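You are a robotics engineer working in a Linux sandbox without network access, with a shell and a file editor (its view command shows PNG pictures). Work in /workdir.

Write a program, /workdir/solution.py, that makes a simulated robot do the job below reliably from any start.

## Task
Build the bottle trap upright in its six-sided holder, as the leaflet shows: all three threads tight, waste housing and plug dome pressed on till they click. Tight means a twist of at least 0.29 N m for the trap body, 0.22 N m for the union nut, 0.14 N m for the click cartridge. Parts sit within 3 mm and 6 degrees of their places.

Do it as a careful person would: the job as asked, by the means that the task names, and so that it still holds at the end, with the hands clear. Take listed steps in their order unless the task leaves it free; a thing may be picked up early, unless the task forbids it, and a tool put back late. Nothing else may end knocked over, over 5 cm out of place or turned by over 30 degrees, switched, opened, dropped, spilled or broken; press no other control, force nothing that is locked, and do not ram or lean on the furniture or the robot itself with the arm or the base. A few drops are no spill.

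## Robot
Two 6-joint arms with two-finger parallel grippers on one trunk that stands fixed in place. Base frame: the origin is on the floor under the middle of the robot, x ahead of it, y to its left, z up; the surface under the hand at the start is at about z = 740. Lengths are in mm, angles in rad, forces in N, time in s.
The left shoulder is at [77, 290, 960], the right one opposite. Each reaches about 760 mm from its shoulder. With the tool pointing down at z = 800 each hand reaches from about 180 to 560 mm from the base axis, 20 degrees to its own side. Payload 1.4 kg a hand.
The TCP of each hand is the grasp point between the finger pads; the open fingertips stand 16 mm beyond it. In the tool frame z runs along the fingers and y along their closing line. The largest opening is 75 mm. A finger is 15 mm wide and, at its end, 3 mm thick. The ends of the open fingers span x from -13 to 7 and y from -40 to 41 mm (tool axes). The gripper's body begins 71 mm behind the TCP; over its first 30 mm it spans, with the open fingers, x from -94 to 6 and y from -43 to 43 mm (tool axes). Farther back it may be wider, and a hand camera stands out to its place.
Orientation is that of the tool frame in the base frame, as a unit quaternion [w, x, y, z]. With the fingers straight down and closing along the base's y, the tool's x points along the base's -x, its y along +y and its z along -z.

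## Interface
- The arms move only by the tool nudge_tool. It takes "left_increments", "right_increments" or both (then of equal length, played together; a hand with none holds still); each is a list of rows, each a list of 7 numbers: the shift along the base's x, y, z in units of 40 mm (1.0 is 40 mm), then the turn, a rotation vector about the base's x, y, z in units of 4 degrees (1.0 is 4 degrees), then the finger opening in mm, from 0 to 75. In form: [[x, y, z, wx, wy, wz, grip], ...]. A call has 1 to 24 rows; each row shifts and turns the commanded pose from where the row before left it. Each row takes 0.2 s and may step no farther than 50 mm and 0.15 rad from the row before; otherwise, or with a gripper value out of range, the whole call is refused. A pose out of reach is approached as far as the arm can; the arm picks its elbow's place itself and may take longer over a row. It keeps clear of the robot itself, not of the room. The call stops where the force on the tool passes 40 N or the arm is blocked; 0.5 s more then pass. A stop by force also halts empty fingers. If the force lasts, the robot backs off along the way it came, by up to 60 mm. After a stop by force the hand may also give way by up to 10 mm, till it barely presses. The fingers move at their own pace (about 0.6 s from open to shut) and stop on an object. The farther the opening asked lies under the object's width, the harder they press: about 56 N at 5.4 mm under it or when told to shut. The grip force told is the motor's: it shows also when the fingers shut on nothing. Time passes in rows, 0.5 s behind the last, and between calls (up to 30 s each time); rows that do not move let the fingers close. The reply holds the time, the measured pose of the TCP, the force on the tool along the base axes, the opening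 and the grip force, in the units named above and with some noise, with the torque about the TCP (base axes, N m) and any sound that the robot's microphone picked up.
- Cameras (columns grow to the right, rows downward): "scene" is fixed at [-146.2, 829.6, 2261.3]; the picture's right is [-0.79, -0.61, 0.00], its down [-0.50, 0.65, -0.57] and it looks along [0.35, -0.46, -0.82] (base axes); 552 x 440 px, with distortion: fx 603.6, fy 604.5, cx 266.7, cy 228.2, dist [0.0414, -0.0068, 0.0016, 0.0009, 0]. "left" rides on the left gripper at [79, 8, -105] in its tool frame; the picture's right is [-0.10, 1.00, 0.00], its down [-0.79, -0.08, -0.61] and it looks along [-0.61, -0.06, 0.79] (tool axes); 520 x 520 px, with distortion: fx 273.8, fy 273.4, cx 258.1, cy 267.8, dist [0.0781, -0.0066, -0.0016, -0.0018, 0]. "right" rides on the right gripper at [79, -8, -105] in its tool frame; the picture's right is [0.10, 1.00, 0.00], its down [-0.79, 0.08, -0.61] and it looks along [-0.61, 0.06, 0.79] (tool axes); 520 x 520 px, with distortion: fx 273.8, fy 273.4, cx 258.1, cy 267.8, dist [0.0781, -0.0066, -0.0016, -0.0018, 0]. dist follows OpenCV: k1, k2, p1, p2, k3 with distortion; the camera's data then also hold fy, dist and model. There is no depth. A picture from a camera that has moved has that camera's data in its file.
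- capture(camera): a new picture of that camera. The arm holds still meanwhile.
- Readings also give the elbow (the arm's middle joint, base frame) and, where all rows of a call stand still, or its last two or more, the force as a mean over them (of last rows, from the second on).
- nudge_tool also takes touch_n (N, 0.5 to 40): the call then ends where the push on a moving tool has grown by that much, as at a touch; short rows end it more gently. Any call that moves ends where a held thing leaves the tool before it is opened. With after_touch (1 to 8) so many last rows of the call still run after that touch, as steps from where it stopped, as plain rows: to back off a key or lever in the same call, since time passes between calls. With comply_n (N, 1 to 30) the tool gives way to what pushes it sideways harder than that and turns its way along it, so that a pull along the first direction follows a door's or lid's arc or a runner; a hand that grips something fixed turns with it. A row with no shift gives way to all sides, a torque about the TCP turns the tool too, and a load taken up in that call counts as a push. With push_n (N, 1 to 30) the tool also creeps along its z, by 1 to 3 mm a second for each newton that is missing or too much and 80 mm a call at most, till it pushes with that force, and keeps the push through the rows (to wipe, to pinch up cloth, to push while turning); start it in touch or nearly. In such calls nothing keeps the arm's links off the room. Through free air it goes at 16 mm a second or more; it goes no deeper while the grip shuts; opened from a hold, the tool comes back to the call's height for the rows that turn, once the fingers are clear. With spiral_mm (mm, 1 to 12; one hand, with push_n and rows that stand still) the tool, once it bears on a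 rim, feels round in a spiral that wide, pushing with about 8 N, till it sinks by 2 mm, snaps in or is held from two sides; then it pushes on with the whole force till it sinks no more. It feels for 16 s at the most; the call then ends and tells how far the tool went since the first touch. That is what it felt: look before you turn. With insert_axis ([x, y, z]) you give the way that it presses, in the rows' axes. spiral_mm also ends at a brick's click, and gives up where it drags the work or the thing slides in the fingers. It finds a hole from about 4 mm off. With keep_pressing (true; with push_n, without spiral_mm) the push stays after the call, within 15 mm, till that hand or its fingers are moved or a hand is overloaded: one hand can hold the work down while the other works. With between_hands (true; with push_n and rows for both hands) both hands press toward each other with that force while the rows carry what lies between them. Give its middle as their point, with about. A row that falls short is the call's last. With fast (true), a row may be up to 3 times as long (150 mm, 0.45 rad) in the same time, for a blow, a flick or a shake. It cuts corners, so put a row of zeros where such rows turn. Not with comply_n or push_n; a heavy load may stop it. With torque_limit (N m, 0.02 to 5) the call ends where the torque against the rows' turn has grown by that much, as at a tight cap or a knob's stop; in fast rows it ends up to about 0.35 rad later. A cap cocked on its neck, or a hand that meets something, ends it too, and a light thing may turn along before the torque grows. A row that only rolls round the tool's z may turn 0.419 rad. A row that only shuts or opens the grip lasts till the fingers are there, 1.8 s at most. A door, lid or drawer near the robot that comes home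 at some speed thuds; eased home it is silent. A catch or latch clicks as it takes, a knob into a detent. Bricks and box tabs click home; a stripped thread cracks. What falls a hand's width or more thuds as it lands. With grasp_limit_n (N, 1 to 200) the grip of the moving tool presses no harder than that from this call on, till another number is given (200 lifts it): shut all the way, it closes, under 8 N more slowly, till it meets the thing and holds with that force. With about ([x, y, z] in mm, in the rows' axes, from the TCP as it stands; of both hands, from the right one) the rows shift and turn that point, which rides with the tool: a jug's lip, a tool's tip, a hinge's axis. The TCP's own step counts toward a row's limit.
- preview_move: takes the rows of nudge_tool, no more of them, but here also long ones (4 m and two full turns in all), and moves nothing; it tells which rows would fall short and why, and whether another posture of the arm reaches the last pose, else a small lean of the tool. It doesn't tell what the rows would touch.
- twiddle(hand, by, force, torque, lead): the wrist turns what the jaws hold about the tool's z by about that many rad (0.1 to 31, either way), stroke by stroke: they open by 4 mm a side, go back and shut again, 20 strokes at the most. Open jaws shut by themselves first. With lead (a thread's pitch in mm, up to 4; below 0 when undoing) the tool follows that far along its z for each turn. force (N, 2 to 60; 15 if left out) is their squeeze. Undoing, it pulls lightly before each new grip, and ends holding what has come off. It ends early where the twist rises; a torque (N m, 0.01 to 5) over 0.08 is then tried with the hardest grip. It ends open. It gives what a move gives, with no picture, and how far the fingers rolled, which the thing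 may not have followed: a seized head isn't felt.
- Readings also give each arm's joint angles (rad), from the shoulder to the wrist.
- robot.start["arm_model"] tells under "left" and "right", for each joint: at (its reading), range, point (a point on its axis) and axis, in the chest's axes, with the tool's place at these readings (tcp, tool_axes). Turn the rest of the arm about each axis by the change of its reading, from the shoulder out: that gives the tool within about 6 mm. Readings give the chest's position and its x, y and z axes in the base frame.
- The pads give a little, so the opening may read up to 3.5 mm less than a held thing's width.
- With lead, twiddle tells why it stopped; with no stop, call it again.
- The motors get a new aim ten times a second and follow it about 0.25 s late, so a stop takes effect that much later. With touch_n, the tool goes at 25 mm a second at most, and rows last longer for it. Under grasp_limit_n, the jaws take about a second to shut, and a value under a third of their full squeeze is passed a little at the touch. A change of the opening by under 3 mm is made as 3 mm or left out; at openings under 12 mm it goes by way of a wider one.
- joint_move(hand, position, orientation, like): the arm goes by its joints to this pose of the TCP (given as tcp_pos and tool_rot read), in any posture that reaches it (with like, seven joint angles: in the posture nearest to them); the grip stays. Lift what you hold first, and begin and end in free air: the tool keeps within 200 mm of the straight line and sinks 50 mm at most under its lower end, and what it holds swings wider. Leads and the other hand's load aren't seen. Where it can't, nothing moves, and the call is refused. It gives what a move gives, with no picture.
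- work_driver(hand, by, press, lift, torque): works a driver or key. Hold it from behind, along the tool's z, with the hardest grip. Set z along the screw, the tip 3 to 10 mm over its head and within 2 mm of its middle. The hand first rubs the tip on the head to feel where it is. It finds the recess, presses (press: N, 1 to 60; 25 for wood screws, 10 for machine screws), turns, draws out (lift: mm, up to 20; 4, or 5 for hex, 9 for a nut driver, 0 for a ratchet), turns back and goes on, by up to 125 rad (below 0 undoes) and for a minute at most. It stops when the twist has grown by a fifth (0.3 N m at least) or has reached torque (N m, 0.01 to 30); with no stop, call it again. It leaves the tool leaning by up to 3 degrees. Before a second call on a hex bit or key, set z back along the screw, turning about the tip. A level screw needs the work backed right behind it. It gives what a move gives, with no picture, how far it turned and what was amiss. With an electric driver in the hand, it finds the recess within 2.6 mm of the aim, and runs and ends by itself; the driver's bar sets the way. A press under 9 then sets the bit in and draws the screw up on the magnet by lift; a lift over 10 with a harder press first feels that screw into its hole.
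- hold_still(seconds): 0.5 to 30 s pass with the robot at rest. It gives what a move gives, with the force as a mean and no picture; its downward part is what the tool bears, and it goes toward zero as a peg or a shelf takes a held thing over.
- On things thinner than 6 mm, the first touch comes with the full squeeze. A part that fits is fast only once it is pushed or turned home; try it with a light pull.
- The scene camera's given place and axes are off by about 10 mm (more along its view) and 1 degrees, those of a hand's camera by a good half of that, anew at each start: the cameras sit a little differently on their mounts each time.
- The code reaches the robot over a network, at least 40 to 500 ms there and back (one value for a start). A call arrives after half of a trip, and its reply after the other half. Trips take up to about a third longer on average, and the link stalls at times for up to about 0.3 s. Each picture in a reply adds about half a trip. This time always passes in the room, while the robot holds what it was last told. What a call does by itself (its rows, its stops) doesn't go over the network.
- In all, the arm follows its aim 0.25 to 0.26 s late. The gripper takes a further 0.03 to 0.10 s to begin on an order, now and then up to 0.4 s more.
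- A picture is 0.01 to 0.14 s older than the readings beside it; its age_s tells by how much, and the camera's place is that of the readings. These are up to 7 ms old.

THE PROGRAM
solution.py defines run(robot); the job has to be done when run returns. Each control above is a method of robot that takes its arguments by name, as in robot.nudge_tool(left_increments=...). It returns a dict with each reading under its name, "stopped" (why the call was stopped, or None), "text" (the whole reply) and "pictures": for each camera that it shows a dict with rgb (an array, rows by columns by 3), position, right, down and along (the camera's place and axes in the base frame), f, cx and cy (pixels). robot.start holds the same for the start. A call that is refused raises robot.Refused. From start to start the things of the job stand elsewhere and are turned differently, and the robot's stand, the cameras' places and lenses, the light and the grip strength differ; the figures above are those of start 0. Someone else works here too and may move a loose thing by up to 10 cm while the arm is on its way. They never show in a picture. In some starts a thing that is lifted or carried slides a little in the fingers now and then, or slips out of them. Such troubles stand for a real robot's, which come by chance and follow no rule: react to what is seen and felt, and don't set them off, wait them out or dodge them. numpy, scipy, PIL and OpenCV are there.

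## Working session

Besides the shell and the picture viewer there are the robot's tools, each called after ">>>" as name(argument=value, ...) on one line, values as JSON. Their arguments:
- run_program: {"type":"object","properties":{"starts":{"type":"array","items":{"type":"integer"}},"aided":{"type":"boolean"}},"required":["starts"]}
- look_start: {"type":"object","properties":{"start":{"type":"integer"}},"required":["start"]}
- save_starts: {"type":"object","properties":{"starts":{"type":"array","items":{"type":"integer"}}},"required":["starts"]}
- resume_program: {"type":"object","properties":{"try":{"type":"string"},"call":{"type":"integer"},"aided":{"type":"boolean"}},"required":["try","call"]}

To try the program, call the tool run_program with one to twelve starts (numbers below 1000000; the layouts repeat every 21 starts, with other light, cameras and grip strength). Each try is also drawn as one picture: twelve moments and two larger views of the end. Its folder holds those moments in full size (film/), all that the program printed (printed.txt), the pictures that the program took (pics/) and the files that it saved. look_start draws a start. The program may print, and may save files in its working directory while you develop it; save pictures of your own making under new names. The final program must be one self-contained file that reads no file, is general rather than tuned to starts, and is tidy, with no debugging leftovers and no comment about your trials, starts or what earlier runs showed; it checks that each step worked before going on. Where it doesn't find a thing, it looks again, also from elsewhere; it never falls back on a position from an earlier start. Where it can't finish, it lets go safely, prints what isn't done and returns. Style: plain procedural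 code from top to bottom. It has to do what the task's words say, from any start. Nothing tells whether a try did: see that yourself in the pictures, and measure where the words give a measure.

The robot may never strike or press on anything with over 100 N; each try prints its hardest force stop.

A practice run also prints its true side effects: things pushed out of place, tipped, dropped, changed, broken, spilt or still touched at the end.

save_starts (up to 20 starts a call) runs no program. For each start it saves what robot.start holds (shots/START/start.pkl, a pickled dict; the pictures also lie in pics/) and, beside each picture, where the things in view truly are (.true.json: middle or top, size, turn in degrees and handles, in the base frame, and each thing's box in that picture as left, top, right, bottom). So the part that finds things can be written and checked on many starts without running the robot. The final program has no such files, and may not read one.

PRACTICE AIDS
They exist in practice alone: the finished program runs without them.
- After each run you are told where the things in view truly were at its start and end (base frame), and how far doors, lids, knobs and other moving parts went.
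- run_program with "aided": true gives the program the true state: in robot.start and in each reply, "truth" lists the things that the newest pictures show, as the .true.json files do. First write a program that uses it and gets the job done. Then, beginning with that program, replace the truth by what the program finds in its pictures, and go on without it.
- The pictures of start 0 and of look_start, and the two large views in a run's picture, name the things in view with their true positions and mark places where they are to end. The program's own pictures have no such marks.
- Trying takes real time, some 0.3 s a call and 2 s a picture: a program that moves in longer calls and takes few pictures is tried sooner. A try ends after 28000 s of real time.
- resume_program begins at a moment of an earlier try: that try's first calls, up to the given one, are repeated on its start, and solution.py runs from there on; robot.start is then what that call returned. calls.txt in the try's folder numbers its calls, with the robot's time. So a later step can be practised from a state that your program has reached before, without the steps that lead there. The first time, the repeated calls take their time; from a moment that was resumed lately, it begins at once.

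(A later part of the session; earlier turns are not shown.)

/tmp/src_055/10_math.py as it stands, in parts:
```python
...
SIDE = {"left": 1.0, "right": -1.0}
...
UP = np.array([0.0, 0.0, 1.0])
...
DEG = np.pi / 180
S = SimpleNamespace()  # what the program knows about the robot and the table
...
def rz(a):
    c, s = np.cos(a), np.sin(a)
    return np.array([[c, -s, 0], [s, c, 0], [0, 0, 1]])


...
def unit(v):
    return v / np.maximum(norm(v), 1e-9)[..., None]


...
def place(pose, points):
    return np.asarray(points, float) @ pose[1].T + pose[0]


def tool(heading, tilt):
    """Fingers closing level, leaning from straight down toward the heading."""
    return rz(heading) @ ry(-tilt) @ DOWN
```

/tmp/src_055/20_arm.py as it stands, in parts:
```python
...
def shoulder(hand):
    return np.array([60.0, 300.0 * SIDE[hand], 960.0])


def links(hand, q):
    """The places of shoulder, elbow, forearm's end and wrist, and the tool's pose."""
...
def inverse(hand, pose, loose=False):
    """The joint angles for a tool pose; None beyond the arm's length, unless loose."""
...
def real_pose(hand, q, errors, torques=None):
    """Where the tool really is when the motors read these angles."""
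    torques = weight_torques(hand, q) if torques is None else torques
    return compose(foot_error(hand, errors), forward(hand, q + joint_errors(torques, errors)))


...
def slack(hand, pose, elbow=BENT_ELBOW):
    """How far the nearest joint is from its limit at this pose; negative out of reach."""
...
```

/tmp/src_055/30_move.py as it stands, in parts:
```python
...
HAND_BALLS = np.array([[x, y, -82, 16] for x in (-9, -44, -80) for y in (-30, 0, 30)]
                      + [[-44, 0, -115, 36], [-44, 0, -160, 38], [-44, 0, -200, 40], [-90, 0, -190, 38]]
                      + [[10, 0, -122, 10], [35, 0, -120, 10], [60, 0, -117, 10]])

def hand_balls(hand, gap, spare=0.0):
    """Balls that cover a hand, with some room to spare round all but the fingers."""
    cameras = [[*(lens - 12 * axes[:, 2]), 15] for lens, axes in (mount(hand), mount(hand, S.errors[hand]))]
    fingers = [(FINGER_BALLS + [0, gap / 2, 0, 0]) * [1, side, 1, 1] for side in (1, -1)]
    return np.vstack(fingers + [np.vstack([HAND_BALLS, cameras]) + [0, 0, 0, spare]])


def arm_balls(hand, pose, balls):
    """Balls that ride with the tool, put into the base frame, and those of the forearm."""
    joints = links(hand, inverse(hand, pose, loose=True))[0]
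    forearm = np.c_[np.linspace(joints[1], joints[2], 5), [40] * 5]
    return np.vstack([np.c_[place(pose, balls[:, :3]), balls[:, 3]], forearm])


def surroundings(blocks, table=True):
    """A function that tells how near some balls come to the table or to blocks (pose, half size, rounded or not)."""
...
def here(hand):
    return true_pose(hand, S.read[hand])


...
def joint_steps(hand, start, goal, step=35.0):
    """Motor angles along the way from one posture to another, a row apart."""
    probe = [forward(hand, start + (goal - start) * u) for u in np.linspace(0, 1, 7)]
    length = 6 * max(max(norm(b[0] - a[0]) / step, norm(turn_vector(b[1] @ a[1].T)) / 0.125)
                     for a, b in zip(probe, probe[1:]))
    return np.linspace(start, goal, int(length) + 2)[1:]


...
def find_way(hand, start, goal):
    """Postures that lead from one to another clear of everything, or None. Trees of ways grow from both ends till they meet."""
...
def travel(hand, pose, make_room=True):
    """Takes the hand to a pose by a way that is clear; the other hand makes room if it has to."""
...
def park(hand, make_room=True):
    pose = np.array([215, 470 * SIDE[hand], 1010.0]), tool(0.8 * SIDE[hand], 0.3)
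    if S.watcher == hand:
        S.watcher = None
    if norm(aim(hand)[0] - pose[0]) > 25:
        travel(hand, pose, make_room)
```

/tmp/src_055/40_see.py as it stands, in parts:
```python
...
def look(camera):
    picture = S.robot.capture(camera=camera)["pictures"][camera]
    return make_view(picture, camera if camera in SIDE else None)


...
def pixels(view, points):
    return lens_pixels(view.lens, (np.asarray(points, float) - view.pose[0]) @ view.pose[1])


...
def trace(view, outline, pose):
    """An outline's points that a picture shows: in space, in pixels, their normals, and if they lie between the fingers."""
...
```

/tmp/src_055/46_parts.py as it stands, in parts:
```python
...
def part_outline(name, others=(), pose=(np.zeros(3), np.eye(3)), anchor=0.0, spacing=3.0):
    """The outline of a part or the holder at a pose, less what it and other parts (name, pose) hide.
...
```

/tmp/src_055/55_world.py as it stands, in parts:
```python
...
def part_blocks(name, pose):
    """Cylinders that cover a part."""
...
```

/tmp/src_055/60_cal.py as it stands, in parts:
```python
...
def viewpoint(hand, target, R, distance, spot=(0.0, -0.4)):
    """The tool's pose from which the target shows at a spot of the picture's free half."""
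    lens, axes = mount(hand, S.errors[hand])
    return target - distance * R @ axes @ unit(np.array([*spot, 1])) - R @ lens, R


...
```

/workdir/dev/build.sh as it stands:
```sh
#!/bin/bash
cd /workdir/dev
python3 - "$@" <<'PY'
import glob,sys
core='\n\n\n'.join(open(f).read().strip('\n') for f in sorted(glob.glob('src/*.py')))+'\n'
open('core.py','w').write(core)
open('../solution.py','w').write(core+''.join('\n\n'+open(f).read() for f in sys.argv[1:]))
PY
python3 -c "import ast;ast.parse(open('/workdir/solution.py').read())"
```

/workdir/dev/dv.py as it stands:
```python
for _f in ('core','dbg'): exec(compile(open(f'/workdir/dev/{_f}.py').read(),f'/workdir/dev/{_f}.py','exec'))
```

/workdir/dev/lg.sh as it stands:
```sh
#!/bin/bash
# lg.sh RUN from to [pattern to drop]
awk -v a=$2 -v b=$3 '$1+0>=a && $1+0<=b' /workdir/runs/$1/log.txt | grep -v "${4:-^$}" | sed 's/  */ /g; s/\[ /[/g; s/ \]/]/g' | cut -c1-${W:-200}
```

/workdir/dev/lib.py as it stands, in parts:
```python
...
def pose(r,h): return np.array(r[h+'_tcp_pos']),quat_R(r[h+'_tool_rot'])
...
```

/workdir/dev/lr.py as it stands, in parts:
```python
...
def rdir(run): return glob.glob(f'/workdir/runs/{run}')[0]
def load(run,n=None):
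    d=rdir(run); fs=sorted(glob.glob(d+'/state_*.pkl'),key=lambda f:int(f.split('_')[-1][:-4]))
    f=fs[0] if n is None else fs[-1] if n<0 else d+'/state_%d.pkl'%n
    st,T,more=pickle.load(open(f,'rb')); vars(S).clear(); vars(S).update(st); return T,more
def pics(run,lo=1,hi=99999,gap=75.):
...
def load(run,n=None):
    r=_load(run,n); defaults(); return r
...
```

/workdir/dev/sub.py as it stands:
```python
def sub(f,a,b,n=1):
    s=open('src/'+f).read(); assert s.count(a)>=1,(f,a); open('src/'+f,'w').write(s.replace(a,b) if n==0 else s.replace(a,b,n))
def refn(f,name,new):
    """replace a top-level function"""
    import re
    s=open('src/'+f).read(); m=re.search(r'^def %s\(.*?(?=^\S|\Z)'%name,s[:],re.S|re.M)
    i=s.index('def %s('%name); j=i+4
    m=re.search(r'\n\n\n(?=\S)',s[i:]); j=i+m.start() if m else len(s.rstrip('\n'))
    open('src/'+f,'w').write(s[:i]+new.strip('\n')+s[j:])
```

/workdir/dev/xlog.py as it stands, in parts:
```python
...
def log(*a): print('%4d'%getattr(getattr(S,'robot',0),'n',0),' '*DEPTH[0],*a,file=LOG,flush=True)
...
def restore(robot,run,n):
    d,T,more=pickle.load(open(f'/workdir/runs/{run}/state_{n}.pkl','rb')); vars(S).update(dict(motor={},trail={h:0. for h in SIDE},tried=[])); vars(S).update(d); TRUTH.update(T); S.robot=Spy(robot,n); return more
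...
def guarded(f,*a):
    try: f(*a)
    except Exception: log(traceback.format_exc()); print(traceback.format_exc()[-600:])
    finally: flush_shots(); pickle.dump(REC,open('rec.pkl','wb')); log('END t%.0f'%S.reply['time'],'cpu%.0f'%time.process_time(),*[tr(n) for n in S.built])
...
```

View /workdir/dev/a.png

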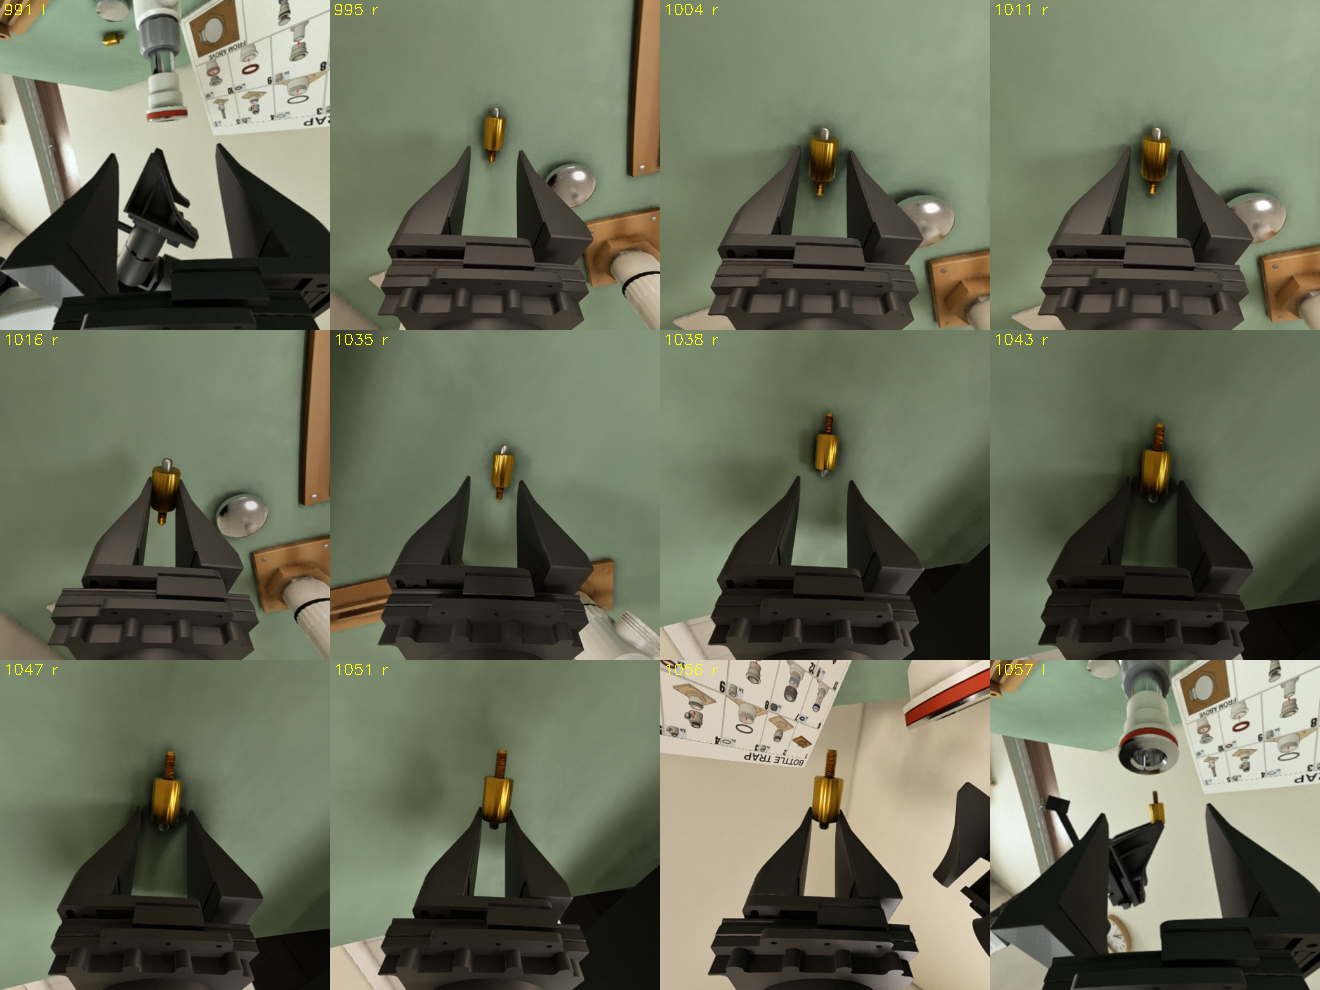

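```bash
cd /workdir/dev && cat > t30.py <<'EOF'
exec(open('lr.py').read())
np.set_printoptions(suppress=True,linewidth=200,precision=1)
run='055_start58'
T,more=load(run,991)
R={r[1]:r for r in pickle.load(open(rdir(run)+'/rec.pkl','rb')) if r[0]=='n'}
tw=surroundings([b for n in S.built for b in part_blocks(n,S.places[n])],False)
V=pics(run,1035,1035,40); v=V[0]
im=cv2.resize(v.rgb,None,fx=2,fy=2)
for n in S.built:
    for p in trace(SimpleNamespace(**{**vars(v),'hidden':0*v.hidden}),part_outline(n),S.places[n])[1]: cv2.circle(im,tuple(np.int32(2*p)),1,(255,0,0),-1)
cv2.imwrite('a.png',im[600:,500:,::-1])
S.watcher=None; S.places.pop('cartridge'); S.tried+=[0]
for a,b in ((1015,1017),(1034,1037),(1050,1053)):
    S.command=dict(R[a][3]); S.read=dict(R[a][2]); S.gap['right']=21
    q0=inverse('right',R[a][3]['right'],True); q1=inverse('right',R[b][3]['right'],True)
    way=find_way('right',q0,q1); print(a,b,len(way),q0,q1)
    for x,y in zip([q0,*way],way):
        for q in joint_steps('right',x,y):
            p=real_pose('right',q,S.errors['right']); bl=arm_balls('right',p,hand_balls('right',21)); d=[tw(bl[k:k+1]) for k in range(len(bl))]
            k=np.argmin(d); pts=links('right',q)[0]
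            if min(d)<90: print('  ',p[0].round(),'d %.0f'%min(d),k,bl[k].round(),'elbow',pts[1].round(),'fore',pts[2].round(),'wrist',pts[3].round())
print(len(hand_balls('right',21)))
EOF
python3 t30.py
```

```text
1015 1017 2 [-0.3  0.9  1.2  1.2  1.7 -0.7] [0.4 0.4 2.2 0.6 1.4 1.5]
   [ 409. -353.  810.] d 76 45 [ 470. -337.  885.   16.] elbow [ 257. -334. 1153.] fore [ 481. -372. 1043.] wrist [ 471. -371.  969.]
   [ 401. -329.  810.] d 63 45 [ 464. -321.  884.   16.] elbow [ 252. -326. 1159.] fore [ 472. -357. 1041.] wrist [ 462. -355.  968.]
   [ 392. -306.  810.] d 52 45 [ 457. -305.  883.   16.] elbow [ 245. -319. 1165.] fore [ 463. -342. 1040.] wrist [ 453. -341.  966.]
   [ 383. -284.  810.] d 46 45 [ 449. -291.  882.   16.] elbow [ 239. -313. 1171.] fore [ 453. -327. 1038.] wrist [ 442. -327.  965.]
   [ 373. -263.  810.] d 41 48 [ 468. -299.  872.   16.] elbow [ 231. -306. 1176.] fore [ 441. -314. 1036.] wrist [ 430. -314.  963.]
   [ 362. -243.  811.] d 41 48 [ 454. -289.  870.   16.] elbow [ 224. -301. 1181.] fore [ 429. -301. 1034.] wrist [ 417. -301.  961.]
   [ 351. -225.  811.] d 45 48 [ 439. -281.  867.   16.] elbow [ 216. -295. 1186.] fore [ 416. -289. 1032.] wrist [ 404. -290.  959.]
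   [ 347. -196.  808.] d 40 48 [ 430. -256.  866.   16.] elbow [ 208. -282. 1191.] fore [ 402. -259. 1032.] wrist [ 394. -260.  958.]
   [ 340. -168.  805.] d 38 52 [ 415. -276.  969.   38.] elbow [ 198. -271. 1195.] fore [ 386. -232. 1031.] wrist [ 381. -233.  957.]
   [ 330. -142.  803.] d 46 52 [ 397. -252.  969.   38.] elbow [ 188. -261. 1198.] fore [ 367. -206. 1030.] wrist [ 365. -207.  956.]
   [ 318. -117.  801.] d 63 52 [ 376. -230.  968.   38.] elbow [ 176. -253. 1202.] fore [ 347. -184. 1029.] wrist [ 348. -184.  955.]
1034 1037 1 [0.4 0.4 2.1 0.6 1.4 1.5] [ 1.   0.6  1.8  0.8  1.9 -1. ]
   [ 316. -121.  806.] d 55 52 [ 385. -226.  974.   38.] elbow [ 176. -253. 1202.] fore [ 352. -183. 1035.] wrist [ 351. -183.  961.]
   [ 310. -120.  805.] d 52 52 [ 388. -215.  975.   38.] elbow [ 177. -250. 1201.] fore [ 351. -175. 1035.] wrist [ 350. -175.  961.]
   [ 305. -119.  803.] d 51 52 [ 391. -203.  976.   38.] elbow [ 177. -246. 1200.] fore [ 350. -167. 1035.] wrist [ 349. -167.  961.]
   [ 301. -119.  802.] d 52 52 [ 393. -190.  976.   38.] elbow [ 178. -242. 1200.] fore [ 349. -159. 1035.] wrist [ 348. -159.  961.]
   [ 296. -119.  801.] d 55 52 [ 395. -177.  977.   38.] elbow [ 178. -239. 1199.] fore [ 348. -151. 1034.] wrist [ 346. -151.  960.]
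   [ 293. -120.  799.] d 61 52 [ 395. -164.  978.   38.] elbow [ 178. -235. 1198.] fore [ 346. -142. 1034.] wrist [ 344. -144.  960.]
   [ 290. -120.  798.] d 68 52 [ 395. -151.  978.   38.] elbow [ 178. -231. 1197.] fore [ 344. -134. 1034.] wrist [ 342. -136.  960.]
   [ 287. -121.  797.] d 77 52 [ 394. -137.  978.   38.] elbow [ 178. -228. 1196.] fore [ 342. -126. 1034.] wrist [ 340. -128.  960.]
   [ 285. -122.  797.] d 87 52 [ 391. -123.  978.   38.] elbow [ 178. -224. 1195.] fore [ 340. -118. 1033.] wrist [ 337. -120.  960.]
1050 1053 2 [ 1.   0.6  1.9  0.8  1.8 -1. ] [ 0.2 -0.2  2.2 -0.2  1.6  0. ]
   [ 384. -174.  932.] d 86 21 [ 402. -179.  930.    2.] elbow [  51. -306. 1222.] fore [ 244. -171. 1131.] wrist [ 283. -143. 1075.]
   [ 388. -182.  942.] d 78 21 [ 405. -189.  940.    2.] elbow [  39. -314. 1220.] fore [ 237. -183. 1134.] wrist [ 280. -154. 1081.]
   [ 390. -191.  952.] d 72 21 [ 407. -199.  951.    2.] elbow [  27. -321. 1217.] fore [ 229. -195. 1136.] wrist [ 276. -165. 1087.]
   [ 392. -201.  962.] d 68 21 [ 408. -210.  961.    2.] elbow [  14. -327. 1214.] fore [ 221. -206. 1137.] wrist [ 272. -176. 1092.]
   [ 414. -200.  975.] d 49 21 [ 430. -210.  974.    2.] elbow [  16. -321. 1215.] fore [ 233. -215. 1143.] wrist [ 289. -187. 1102.]
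   [ 436. -203.  991.] d 35 20 [ 448. -215.  983.    2.] elbow [  20. -316. 1216.] fore [ 245. -225. 1149.] wrist [ 305. -200. 1113.]
   [ 457. -208. 1008.] d 36 20 [ 469. -219. 1000.    2.] elbow [  24. -312. 1218.] fore [ 256. -236. 1154.] wrist [ 320. -215. 1124.]
   [ 477. -217. 1028.] d 53 0 [ 485. -204. 1018.    2.] elbow [  28. -308. 1219.] fore [ 266. -248. 1160.] wrist [ 334. -231. 1135.]
   [ 495. -227. 1049.] d 75 20 [ 509. -237. 1040.    2.] elbow [  33. -305. 1220.] fore [ 275. -262. 1166.] wrist [ 346. -249. 1145.]
58
```

View /workdir/dev/a.png

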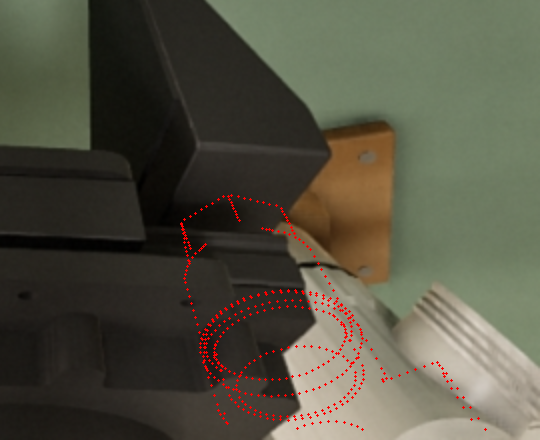

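```bash
cd /workdir/dev && cat > r1.py <<'EOF'
def main(robot):
    restore(robot,'055_start60',87)
    for h in SIDE: park(h)
    out=[]
    for k,(hd,tilt,roll) in enumerate(((0.3,0,0),(0.3,0,1.5),(0.3,0,-1.5),(0.9,0.8,0))):
        travel('right',(np.array([400,-170,900.]),tool(hd,tilt)@rz(roll)))
        tgt=links('right',inverse('right',here('right'),True))[0][3]
        for heading,dist,t in ((-1.35,380,50),(-0.8,400,50)) if k<2 else ((-1.35,380,50),):
            p=viewpoint('left',tgt,tool(heading,t*DEG),dist,(0,-0.3))
            log(k,heading,slack('left',p))
            if slack('left',p)>0.02:
                travel('left',p); v=look('left'); v.store={}
                out.append((v,here('right'),S.errors['right'].copy()))
    pickle.dump(out,open('armviews.pkl','wb'))
def run(robot): guarded(main,robot)
EOF
./build.sh xlog.py r1.py
```

```text
(no output)
```

>>> resume_program(try="055_start60", call=87, aided=true)

```text
start 60: the program ran to its end; ended at 218 s after 14 calls; force stops 0; side effects: none; picture: runs/056_start60/film.png
truly, at the start (base frame, mm): trap cup middle [498.0, 173.0, 769.0], turned 74.0 degrees; cup seal middle [465.0, -267.0, 756.0], turned -90.0 degrees; dip tube middle [438.0, 327.0, 790.0], turned -125.0 degrees; cone washer middle [465.0, -343.0, 758.0], turned -93.0 degrees; basin gasket middle [378.0, -384.0, 744.0], turned -154.0 degrees; waste strainer middle [620.0, -434.0, 751.0], turned -120.0 degrees; trap body middle [389.0, 166.0, 766.0], turned 91.0 degrees; union nut middle [546.0, 53.0, 752.0], turned -64.0 degrees; waste housing middle [592.0, 291.0, 764.0], turned 80.0 degrees; click cartridge middle [636.0, -319.0, 751.0], turned 142.0 degrees; plug dome middle [583.0, -235.0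, 751.0], turned 31.0 degrees
truly, at the end (base frame, mm): trap cup middle [498.0, 173.0, 769.0], turned 74.0 degrees; cup seal middle [465.0, -267.0, 756.0], turned -90.0 degrees; dip tube middle [438.0, 327.0, 790.0], turned -125.0 degrees; cone washer middle [465.0, -343.0, 758.0], turned -93.0 degrees; basin gasket middle [378.0, -384.0, 744.0], turned -154.0 degrees; waste strainer middle [620.0, -434.0, 751.0], turned -120.0 degrees; trap body middle [389.0, 166.0, 766.0], turned 91.0 degrees; union nut middle [546.0, 53.0, 752.0], turned -64.0 degrees; waste housing middle [592.0, 291.0, 764.0], turned 80.0 degrees; click cartridge middle [636.0, -319.0, 751.0], turned 142.0 degrees; plug dome middle [583.0, -235.0, 751.0], turned 31.0 degrees; leaflet middle [758.0, -28.0, 873.0], turned -94.0 degrees
```

```bash
cd /workdir/dev && cat ../runs/056_start60/log.txt | cut -c1-100 | head -20; cat > t31.py <<'EOF'
exec(open('lr.py').read())
np.set_printoptions(suppress=True,linewidth=200,precision=1)
T,more=load('055_start60',87)
A=pickle.load(open(rdir('056_start60')+'/armviews.pkl','rb'))
ims=[]
for v,p,e in A:
    im=cv2.resize(v.rgb,None,fx=2,fy=2,interpolation=cv2.INTER_CUBIC)
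    im=np.uint8(255*(im/255)**0.6)
    for b in arm_balls('right',p,hand_balls('right',75))[40:]:
        d=unit(b[:3]-v.pose[0]); u=unit(np.cross(d,UP)); w=np.cross(d,u)
        pts=[b[:3]+b[3]*(np.cos(a)*u+np.sin(a)*w) for a in np.linspace(0,2*np.pi,40)]
        cv2.polylines(im,[np.int32(2*pixels(v,pts)+0.5)],True,(255,0,0),1)
    c=2*pixels(v,links('right',inverse('right',p,True))[0][3]); x,y=np.int32(np.clip(c-[210,230],0,1040-440))
    ims.append(im[y:y+440,x:x+440][::-1,::-1])
while len(ims)%3: ims.append(0*ims[0])
cv2.imwrite('a.png',np.vstack([np.hstack(ims[i:i+3]) for i in range(0,len(ims),3)])[...,::-1])
EOF
python3 t31.py
```

```text
  90  0 -1.35 -0.2699840091490946
  90  0 -0.8 0.38648763842503064
  93  1 -1.35 -0.11293256918152339
  93  1 -0.8 0.33615333678568415
  96  2 -1.35 0.08385156042769881
  99  3 -1.35 0.3879748410582802
 101  END t217 cpu1
```

View /workdir/dev/a.png

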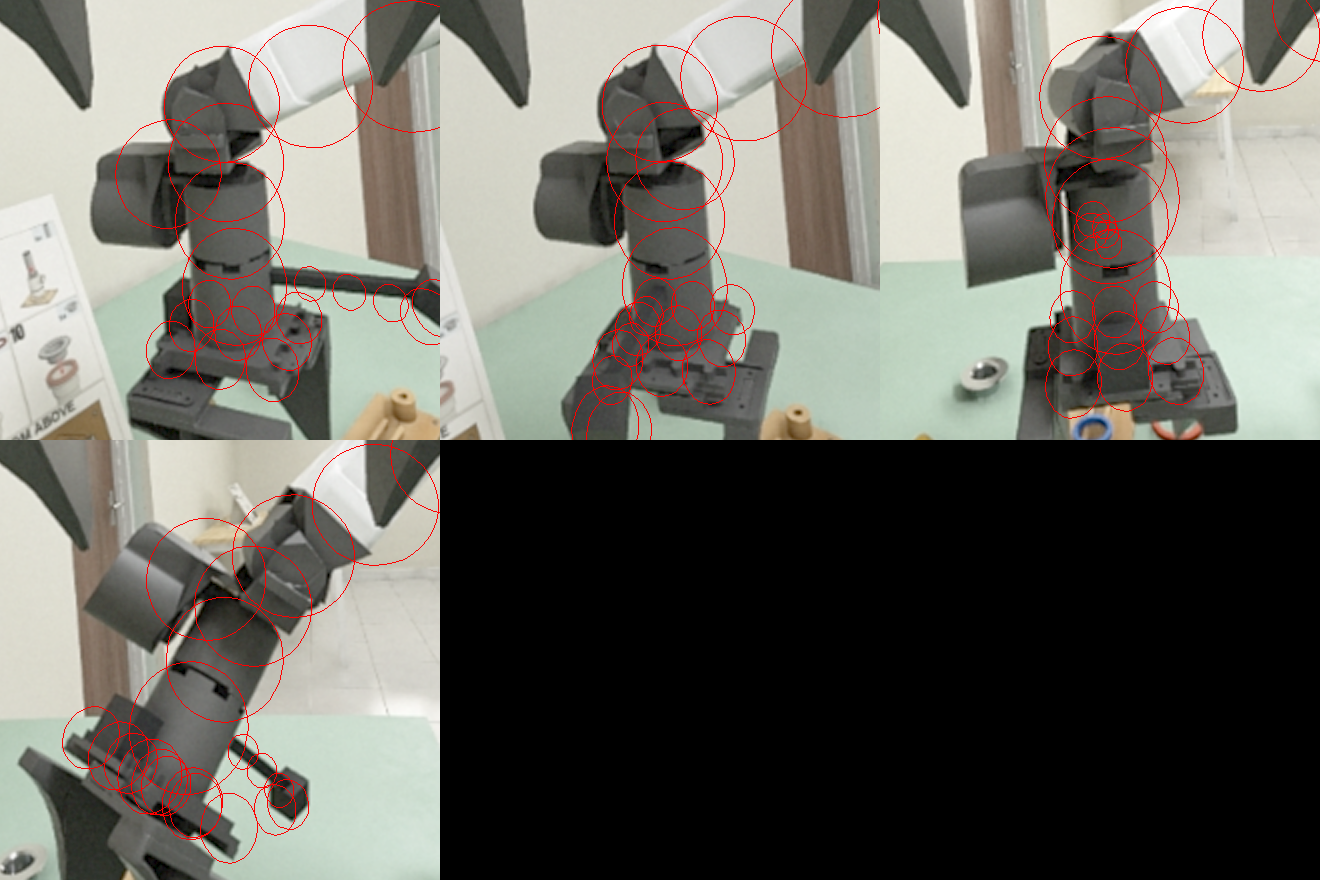

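```bash
cd /workdir/dev && cat > t31.py <<'EOF'
exec(open('lr.py').read())
np.set_printoptions(suppress=True,linewidth=200,precision=1)
T,more=load('055_start60',87)
A=pickle.load(open(rdir('056_start60')+'/armviews.pkl','rb'))
ims=[]
for v,p,e in A:
    Z=3.2
    im=cv2.resize(v.rgb,None,fx=Z,fy=Z,interpolation=cv2.INTER_CUBIC)
    im=np.uint8(255*(im/255)**0.6)
    B=arm_balls('right',p,hand_balls('right',75))
    for k,b in enumerate(B):
        d=unit(b[:3]-v.pose[0]); u=unit(np.cross(d,UP)); w=np.cross(d,u)
        pts=[b[:3]+b[3]*(np.cos(a)*u+np.sin(a)*w) for a in np.linspace(0,2*np.pi,40)]
        cv2.polylines(im,[np.int32(Z*(pixels(v,pts)+0.5))],True,(255,0,0) if k>=40 else (0,80,255),1)
    c=Z*pixels(v,place(p,[-30,0,-110])); x,y=np.int32(np.clip(c-[330,380],0,Z*520-760))
    ims.append(im[y:y+760,x:x+660][::-1,::-1])
cv2.imwrite('a.png',np.vstack([np.hstack(ims[i:i+2]) for i in range(0,len(ims),2)])[...,::-1])
EOF
python3 - <<'EOF'
exec(open('sub.py').read())
sub('30_move.py','''[-44, 0, -200, 40], [-90, 0, -190, 38]]''','''[-44, 0, -200, 40]]''')
refn('30_move.py','arm_balls','''
def arm_balls(hand, pose, balls):
    """Balls that ride with the tool, put into the base frame, and those of the forearm and of the motor that stands out from the wrist."""
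    _, elbow, forearm, wrist = links(hand, inverse(hand, pose, loose=True))[0]
    outward = unit(np.cross(np.cross(UP, wrist - shoulder(hand)), forearm - wrist))
    own = [[*at, 40] for at in np.linspace(elbow, forearm, 5)] + [[*(wrist + 66 * outward), 45]]
    return np.vstack([np.c_[place(pose, balls[:, :3]), balls[:, 3]], own])
''')
EOF
./build.sh xlog.py; python3 t31.py
```

```text
(no output)
```

View /workdir/dev/a.png

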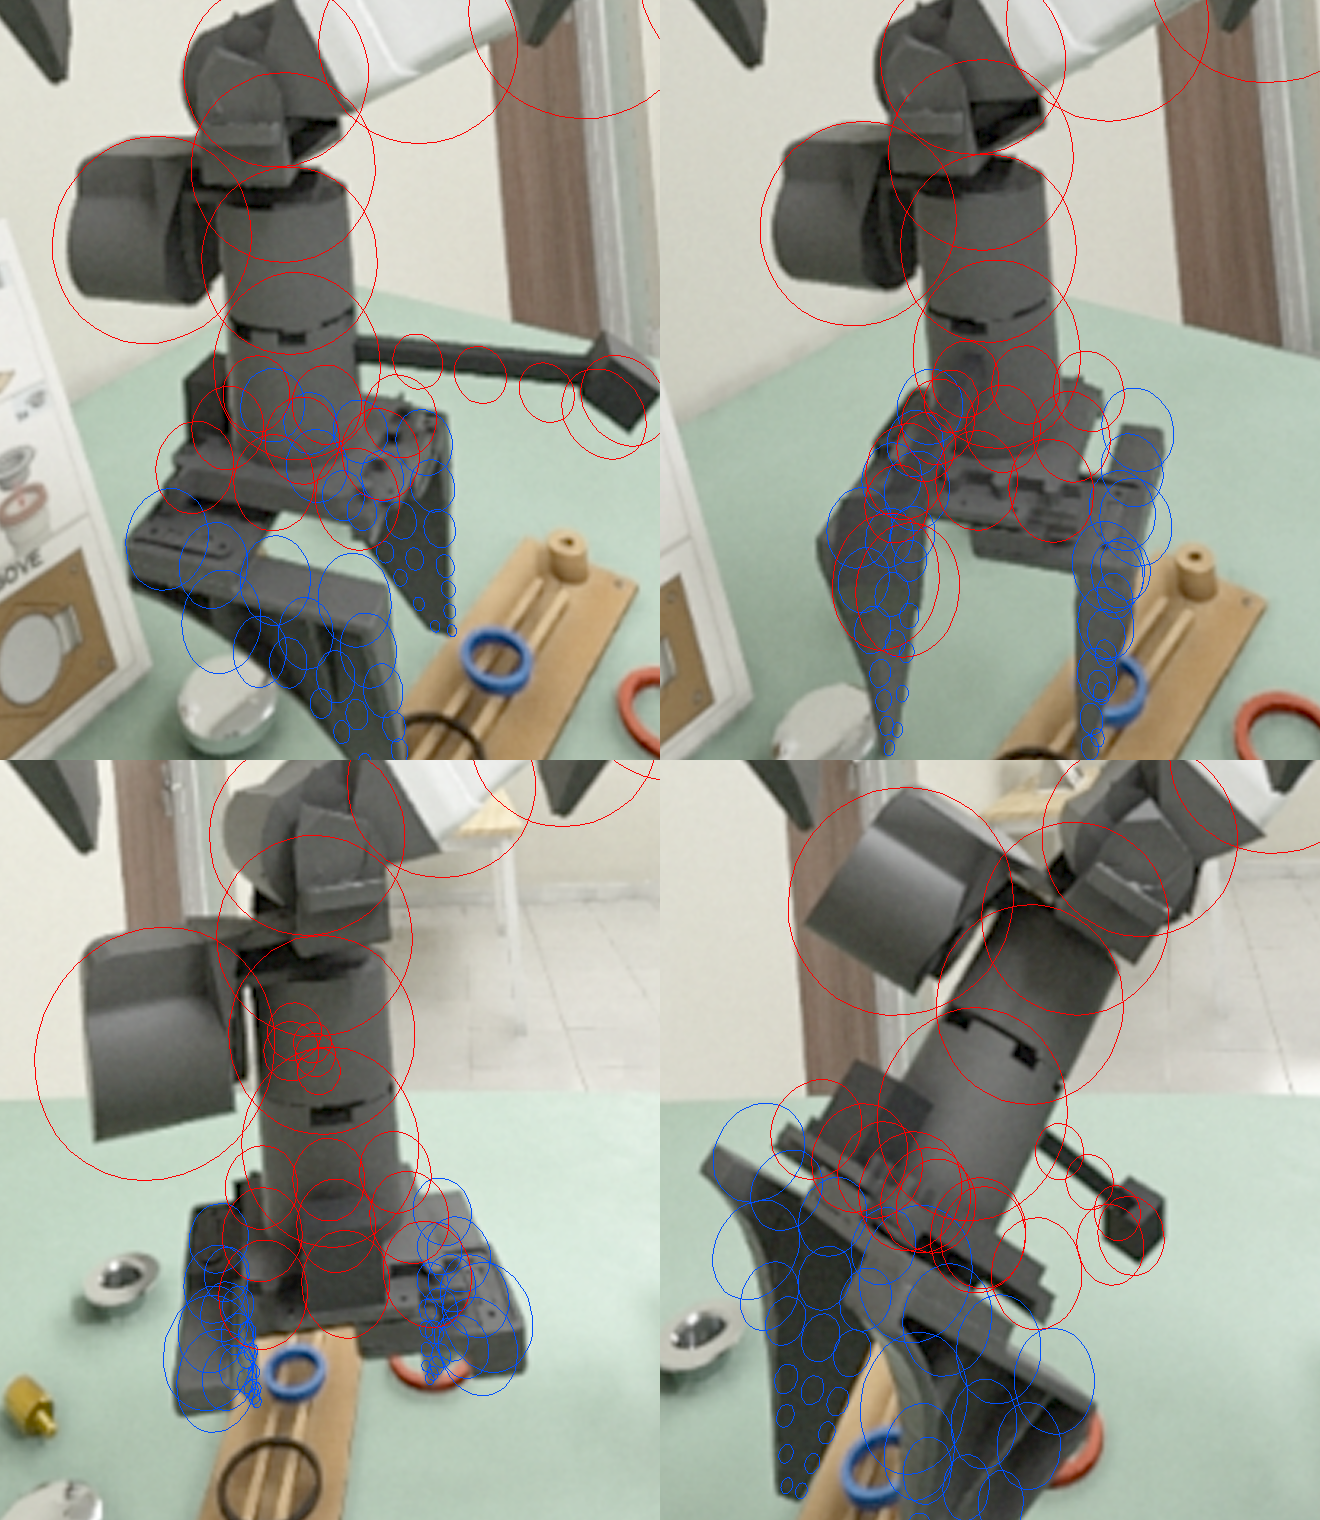

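```bash
cd /workdir/dev && python3 - <<'EOF'
exec(open('sub.py').read())
sub('30_move.py','''[-44, 0, -200, 40]]''','''[-44, 0, -200, 40], [-80, 0, -102, 15]]''')
sub('30_move.py','''[[10, 0, -122, 10], [35, 0, -120, 10], [60, 0, -117, 10]]''','''[[10, 0, -124, 10], [35, 0, -122, 10], [60, 0, -120, 10]]''')
sub('30_move.py','''(lens - 12 * axes[:, 2]), 15]''','''(lens - 14 * axes[:, 2]), 17]''')
sub('30_move.py','''(wrist + 66 * outward), 45]''','''(wrist + 63 * outward), 44]''')
EOF
./build.sh xlog.py; export OMP_NUM_THREADS=1; (python3 t10.py 0 1 2 3 4 5 6 7 8 9 10 > /tmp/a.txt 2>&1 &  python3 t10.py 11 12 13 14 15 16 17 18 19 20 > /tmp/b.txt 2>&1; wait); cat /tmp/a.txt /tmp/b.txt
```

```text
0 cartridge[r685] (0.00|0.07)mvr2/-42/16 0.53 l0/84/0 14s
1 cartridge[r588] (0.00|0.70)mvr1/126/0 0.66 r0/60/0 17s
2 strainer[r713] (0.00|0.06)mvr1/68/90 0.95 l0/30/0; cartridge[r554] (0.00|0.96)mvl0/-54/0 0.44 l0/60/0 30s
3 EARLY(cup) cartridge 0.27 r2/-96/0; body[r645] (0.14|0.29)mvr0/78/0 0.54 r0/48/0; housing[r707] (0.00|0.74)mvr0/61/0 1.00 r0/30/0 19s
4 cartridge[r584] (0.20|0.28)mvr2/-42/16 0.61 l0/60/0 19s
5 EARLY(cup) strainer 1.00 r0/37/0; body[r299] 0.38 r0/60/0; cartridge[r293] 0.34 r0/66/0 15s
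6 body[r565] (0.00|0.98)mvl0/-54/0 0.51 l0/48/0; cartridge[r505] (0.18|0.84)mvr1/108/0 0.63 r0/60/0 32s
7 body[r406] 0.36 l0/90/0; cartridge[r461] (0.00|0.96)mvr0/-78/0 0.50 r0/60/0; dome[r545] (0.00|1.00)mvr0/22/0 0.91 l0/37/0 11s
8 housing[r595] (0.00|1.00)mvl0/37/0 1.00 r0/30/0 13s
9 EARLY(cup) cartridge 0.93 r0/120/0; body[r439] (0.17|0.99)mvl1/114/0 0.65 l0/48/0 17s
10 body[r337] (0.00|0.96)mvl0/-54/0 0.49 l0/48/0; cartridge[r611] (0.00|0.80)mvr0/-54/0 0.53 l0/84/0 21s
11 dome[r418] (0.00|1.00)mvr0/12/0 0.94 l0/37/0 16s
12 EARLY(cup) cartridge 0.99 r0/-90/0 20s
13 body[r622] (0.00|0.63)mvr0/-54/0 0.51 r0/48/0 9s
14 body[r467] 0.38 l0/78/0 5s
15 cartridge[r593] (0.00|0.72)mvr0/132/0 0.57 r0/60/0; dome[r314] (0.00|1.00)mvr0/-24/0 0.93 l0/37/0 31s
16 body[r445] (0.00|0.99)mvr1/120/0 0.63 r0/54/0; strainer[r175] (0.00|1.00)mvr0/-24/0 1.00 r0/30/0; cartridge[r413] (0.00|0.91)mvr1/-102/0 0.59 r0/60/0 22s
17 cartridge[r518] (0.00|0.96)mvr1/108/0 0.65 r0/60/0 18s
18 housing[r531] (0.00|1.00)mvl0/22/0 1.00 r0/30/0; cartridge[r576] (0.00|0.76)mvr0/126/0 0.59 r0/72/0 18s
19 body[r416] 0.33 l0/84/0; cartridge[r456] 0.38 l0/90/0; dome[r552] (0.00|1.00)mvr0/37/0 0.94 l0/37/0 51s
20 body[r551] (0.00|0.99)mvl1/132/0 0.48 r0/54/0; tube[r652] (0.00|1.00)mvl0/52/0 1.00 r0/30/0 21s
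```

```bash
cd /workdir/dev && W=200 ./lg.sh 055_start58 85 160 | sed 's/T\[cup/[/'; W=200 ./lg.sh 055_start58 269 331 "reg\|holder" | sed 's/T\[cup/[/'
```

```text
 85 found 40 missing [] cup 0.56[664. 26. 766.] seal 0.95[351. -306. 755.] body 0.67[473. -138. 769.] tube 0.52[466. -7. 792.] washer 0.76[303. -353. 759.] nut 0.62[646. -88. 752.] housing 0.75[657. -
 85 holder [506.88 -225.52 740.] -44.864185256685275 leaflet [669.02 -317.84 739.92] [ [665.0, 25.0] yaw -127.0 tilt 0 z [740.0, 798.0]] T[seal [352.0, -305.0] yaw -135.0 tilt 0 z [754.0, 758.0]] 
 85 ===== build_in cup t176 cpu62
 85 direct cup 27 0.68
 85 take cup right 0 [0. 56. 0.] q2 0.94
 89 resting cup 14 0.56/188 [3.6 -0.8 0.3] [-0. 0.1 -7.8] [ [665.0, 25.0] yaw -127.0 tilt 0 z [740.0, 798.0]]
 95 resting cup 4 0.77/129 [-3.2 0.1 0.4] [0. 0.1 -0.3] [ [665.0, 25.0] yaw -127.0 tilt 0 z [740.0, 798.0]]
 102 resting cup 4 0.79/129 [-0.1 1. 0.6] [0. 0. -0.] [ [665.0, 25.0] yaw -127.0 tilt 0 z [740.0, 798.0]]
 112 held cup 0.66/129 [-0.1 -0. 0.2] [-0. 0. 0.] gap 55.2 [ [640.0, 12.0] yaw -127.0 tilt 1 z [781.0, 840.0]]
 112 taken True gap 55.2
 112 ===== put_in cup right t247 cpu64
 115 watch left [514. 42. 873.]
 117 reg r [-2.1 -1.1 1.6] 0.58/108
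 117 reg l [-2.8 -1.2 3.3] 0.43/165
 117 see holder 0.49(0.43)/273 moved [0.1 -0. -0.] at [0.1 -0. 19.] lean [0.3 -0.2] 
 117 see cup 0.66(0.59)/265 moved [-0.8 -0.1 -0.2] at [-4.6 -0.7 40.3] lean [0.7 -0.4] [ [504.0, -227.0] yaw -135.0 tilt 0 z [781.0, 839.0]]
 125 reg r [-3.3 0.1 1.4] 0.49/105
 125 reg l [-2.7 -1.2 3.4] 0.43/149
 125 see holder 0.45(0.42)/253 moved [0.1 -0.3 -0.] at [0.1 -0.3 18.9] lean [0.4 -0.3] 
 125 see cup 0.63(0.56)/278 moved [-0.7 0.9 0.3] at [-0.6 0.6 27.9] lean [0.4 -0.2] [ [509.0, -225.0] yaw -135.0 tilt 0 z [768.0, 827.0]]
 129 reg r [-2.3 1.2 1.2] 0.51/104
 129 reg l [-2.9 -0.8 3.4] 0.43/148
 129 see holder 0.47(0.44)/250 moved [0.1 0.3 -0.] at [0.2 0. 18.9] lean [0.3 -0.4] 
 129 see cup 0.66(0.60)/276 moved [-0.6 0.5 -0.2] at [-0.4 0.1 26.4] lean [0.5 -0.2] [ [509.0, -226.0] yaw -135.0 tilt 0 z [767.0, 825.0]]
 134 lowered 5.7 of 13.0 at [505.1 -227.3 791.] lag [0.3 -0.7 -4.5] F [-11.7, -1.7, 14.6] T [-0.03, 0.19, -0.01] gap 55.2
 137 reg r [-1.1 0.1 0.7] 0.50/106
 137 reg l [-2.2 -1.2 3.2] 0.43/147
 137 see holder 0.47(0.44)/250 moved [0.3 -0.5 -0.1] at [0.3 -0.5 18.9] lean [0.3 -0.3] 
 137 see cup 0.65(0.54)/276 moved [-2.5 -0.9 0.2] at [-1.7 -2.1 22.8] lean [2.8 0.6] [ [509.0, -228.0] yaw -135.0 tilt 3 z [762.0, 823.0]]
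 142 reg r [-3. -0.5 1.7] 0.56/107
 142 reg l [-2. -1.4 3.2] 0.42/149
 142 see holder 0.47(0.41)/256 moved [-0.2 0.5 0.1] at [0.1 -0. 19.] lean [0.3 -0.2] 
 142 see cup 0.64(0.55)/276 moved [0.5 0.4 0.5] at [0.4 0. 28.4] lean [0.7 -0.1] [ [510.0, -226.0] yaw -135.0 tilt 0 z [769.0, 827.0]]
 153 lowered 5.9 of 13.0 at [504.7 -228.2 790.5] lag [-1.1 0.1 -2.7] F [-10.0, -0.3, 11.4] T [-0.17, 0.22, -0.2] gap 55.2
 156 reg r [-0.6 -0.2 0.4] 0.48/105
 156 reg l [-2. -1.3 3.2] 0.42/147
 156 see holder 0.45(0.43)/250 moved [0.1 0. -0.] at [0.1 0. 19.] lean [0.1 -0.3] 
 156 see cup 0.65(0.55)/272 moved [-4.5 -1.8 0.8] at [-3.7 -2.9 24.6] lean [3. 0.6] [ [507.0, -228.0] yaw -135.0 tilt 3 z [764.0, 825.0]]
 160 reg r [-3. -0.4 2.2] 0.58/112
 160 reg l [-2. -1.1 3.2] 0.42/149
 160 see holder 0.50(0.44)/260 moved [0. 0.1 0.] at [0.1 0.1 19.] lean [0.3 -0.2] 
 160 see cup 0.62(0.54)/274 moved [0. 0.9 0.5] at [-0.4 0.2 28.7] lean [0.4 0.1] [ [509.0, -226.0] yaw -135.0 tilt 0 z [769.0, 828.0]]
 269 resting cup 20 0.63/117 [3.8 1.4 -0.6] [0. -0. -1.9] [ [667.0, 25.0] yaw -130.0 tilt 0 z [740.0, 798.0]]
 269 ===== build_in cup t443 cpu84
 269 direct cup 24 0.47
 269 take cup left 0 [315. 61. 0.] q2 1.25
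 273 resting cup 14 0.47/189 [-2.4 -0.4 -3.4] [0. -0. -0.7] [ [667.0, 25.0] yaw -130.0 tilt 0 z [740.0, 798.0]]
 282 resting cup 4 0.72/142 [-0.3 -2.8 0.8] [0. 0.1 -0.] [ [667.0, 25.0] yaw -130.0 tilt 0 z [740.0, 798.0]]
 288 resting cup 4 0.71/144 [-0.2 -0.5 -0.1] [0.1 0. 0.8] [ [667.0, 25.0] yaw -130.0 tilt 0 z [740.0, 798.0]]
 298 held cup 0.59/142 [-1.1 -0. -0.3] [-0. 0. 0.] gap 53.6 [ [639.0, 36.0] yaw -130.0 tilt 1 z [779.0, 838.0]]
 298 taken True gap 53.6
 298 ===== put_in cup left t489 cpu87
 301 watch right [424. -379. 851.]
 303 see cup 0.63(0.61)/264 moved [-0. 0.2 -0.2] at [-1.6 1.7 38.6] lean [1.2 -0.7] [ [507.0, -224.0] yaw -135.0 tilt 0 z [779.0, 838.0]]
 306 see cup 0.66(0.62)/276 moved [1.3 0.6 0.2] at [1.2 0.5 28.3] lean [0.6 -0.] [ [510.0, -225.0] yaw -135.0 tilt 1 z [769.0, 828.0]]
 310 see cup 0.66(0.65)/276 moved [0.6 0.5 0.1] at [1.5 0.4 26.6] lean [0.3 0.3] [ [510.0, -225.0] yaw -134.0 tilt 1 z [767.0, 826.0]]
 313 see cup 0.67(0.64)/276 moved [0.6 0.8 -1.1] at [1.2 0.9 25.6] lean [0.6 -0.] [ [509.0, -225.0] yaw -134.0 tilt 1 z [766.0, 825.0]]
 326 lowered 14.5 of 13.0 at [499.1 -222.8 780.5] lag [1.3 -0.9 0.4] F [-4.4, 6.2, 2.8] T [-0.04, 0.05, 0.03] gap 53.6
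 329 ===== check_seat cup left t534 cpu91
 331 see cup 0.74(0.61)/252 moved [0.9 -0.8 -1.3] at [0.9 -0.8 35.7] lean [0.6 1.] [ [510.0, -227.0] yaw -134.0 tilt 0 z [748.0, 806.0]]
 331 SEAT cup 0.74 [0.9 -0.8 -1.3] [0.6 1.]
 331 ===== build_in seal t534 cpu92
 331 direct seal 245 0.62
 331 take seal right 1 [45. 12. 0.] q2 2.18
```

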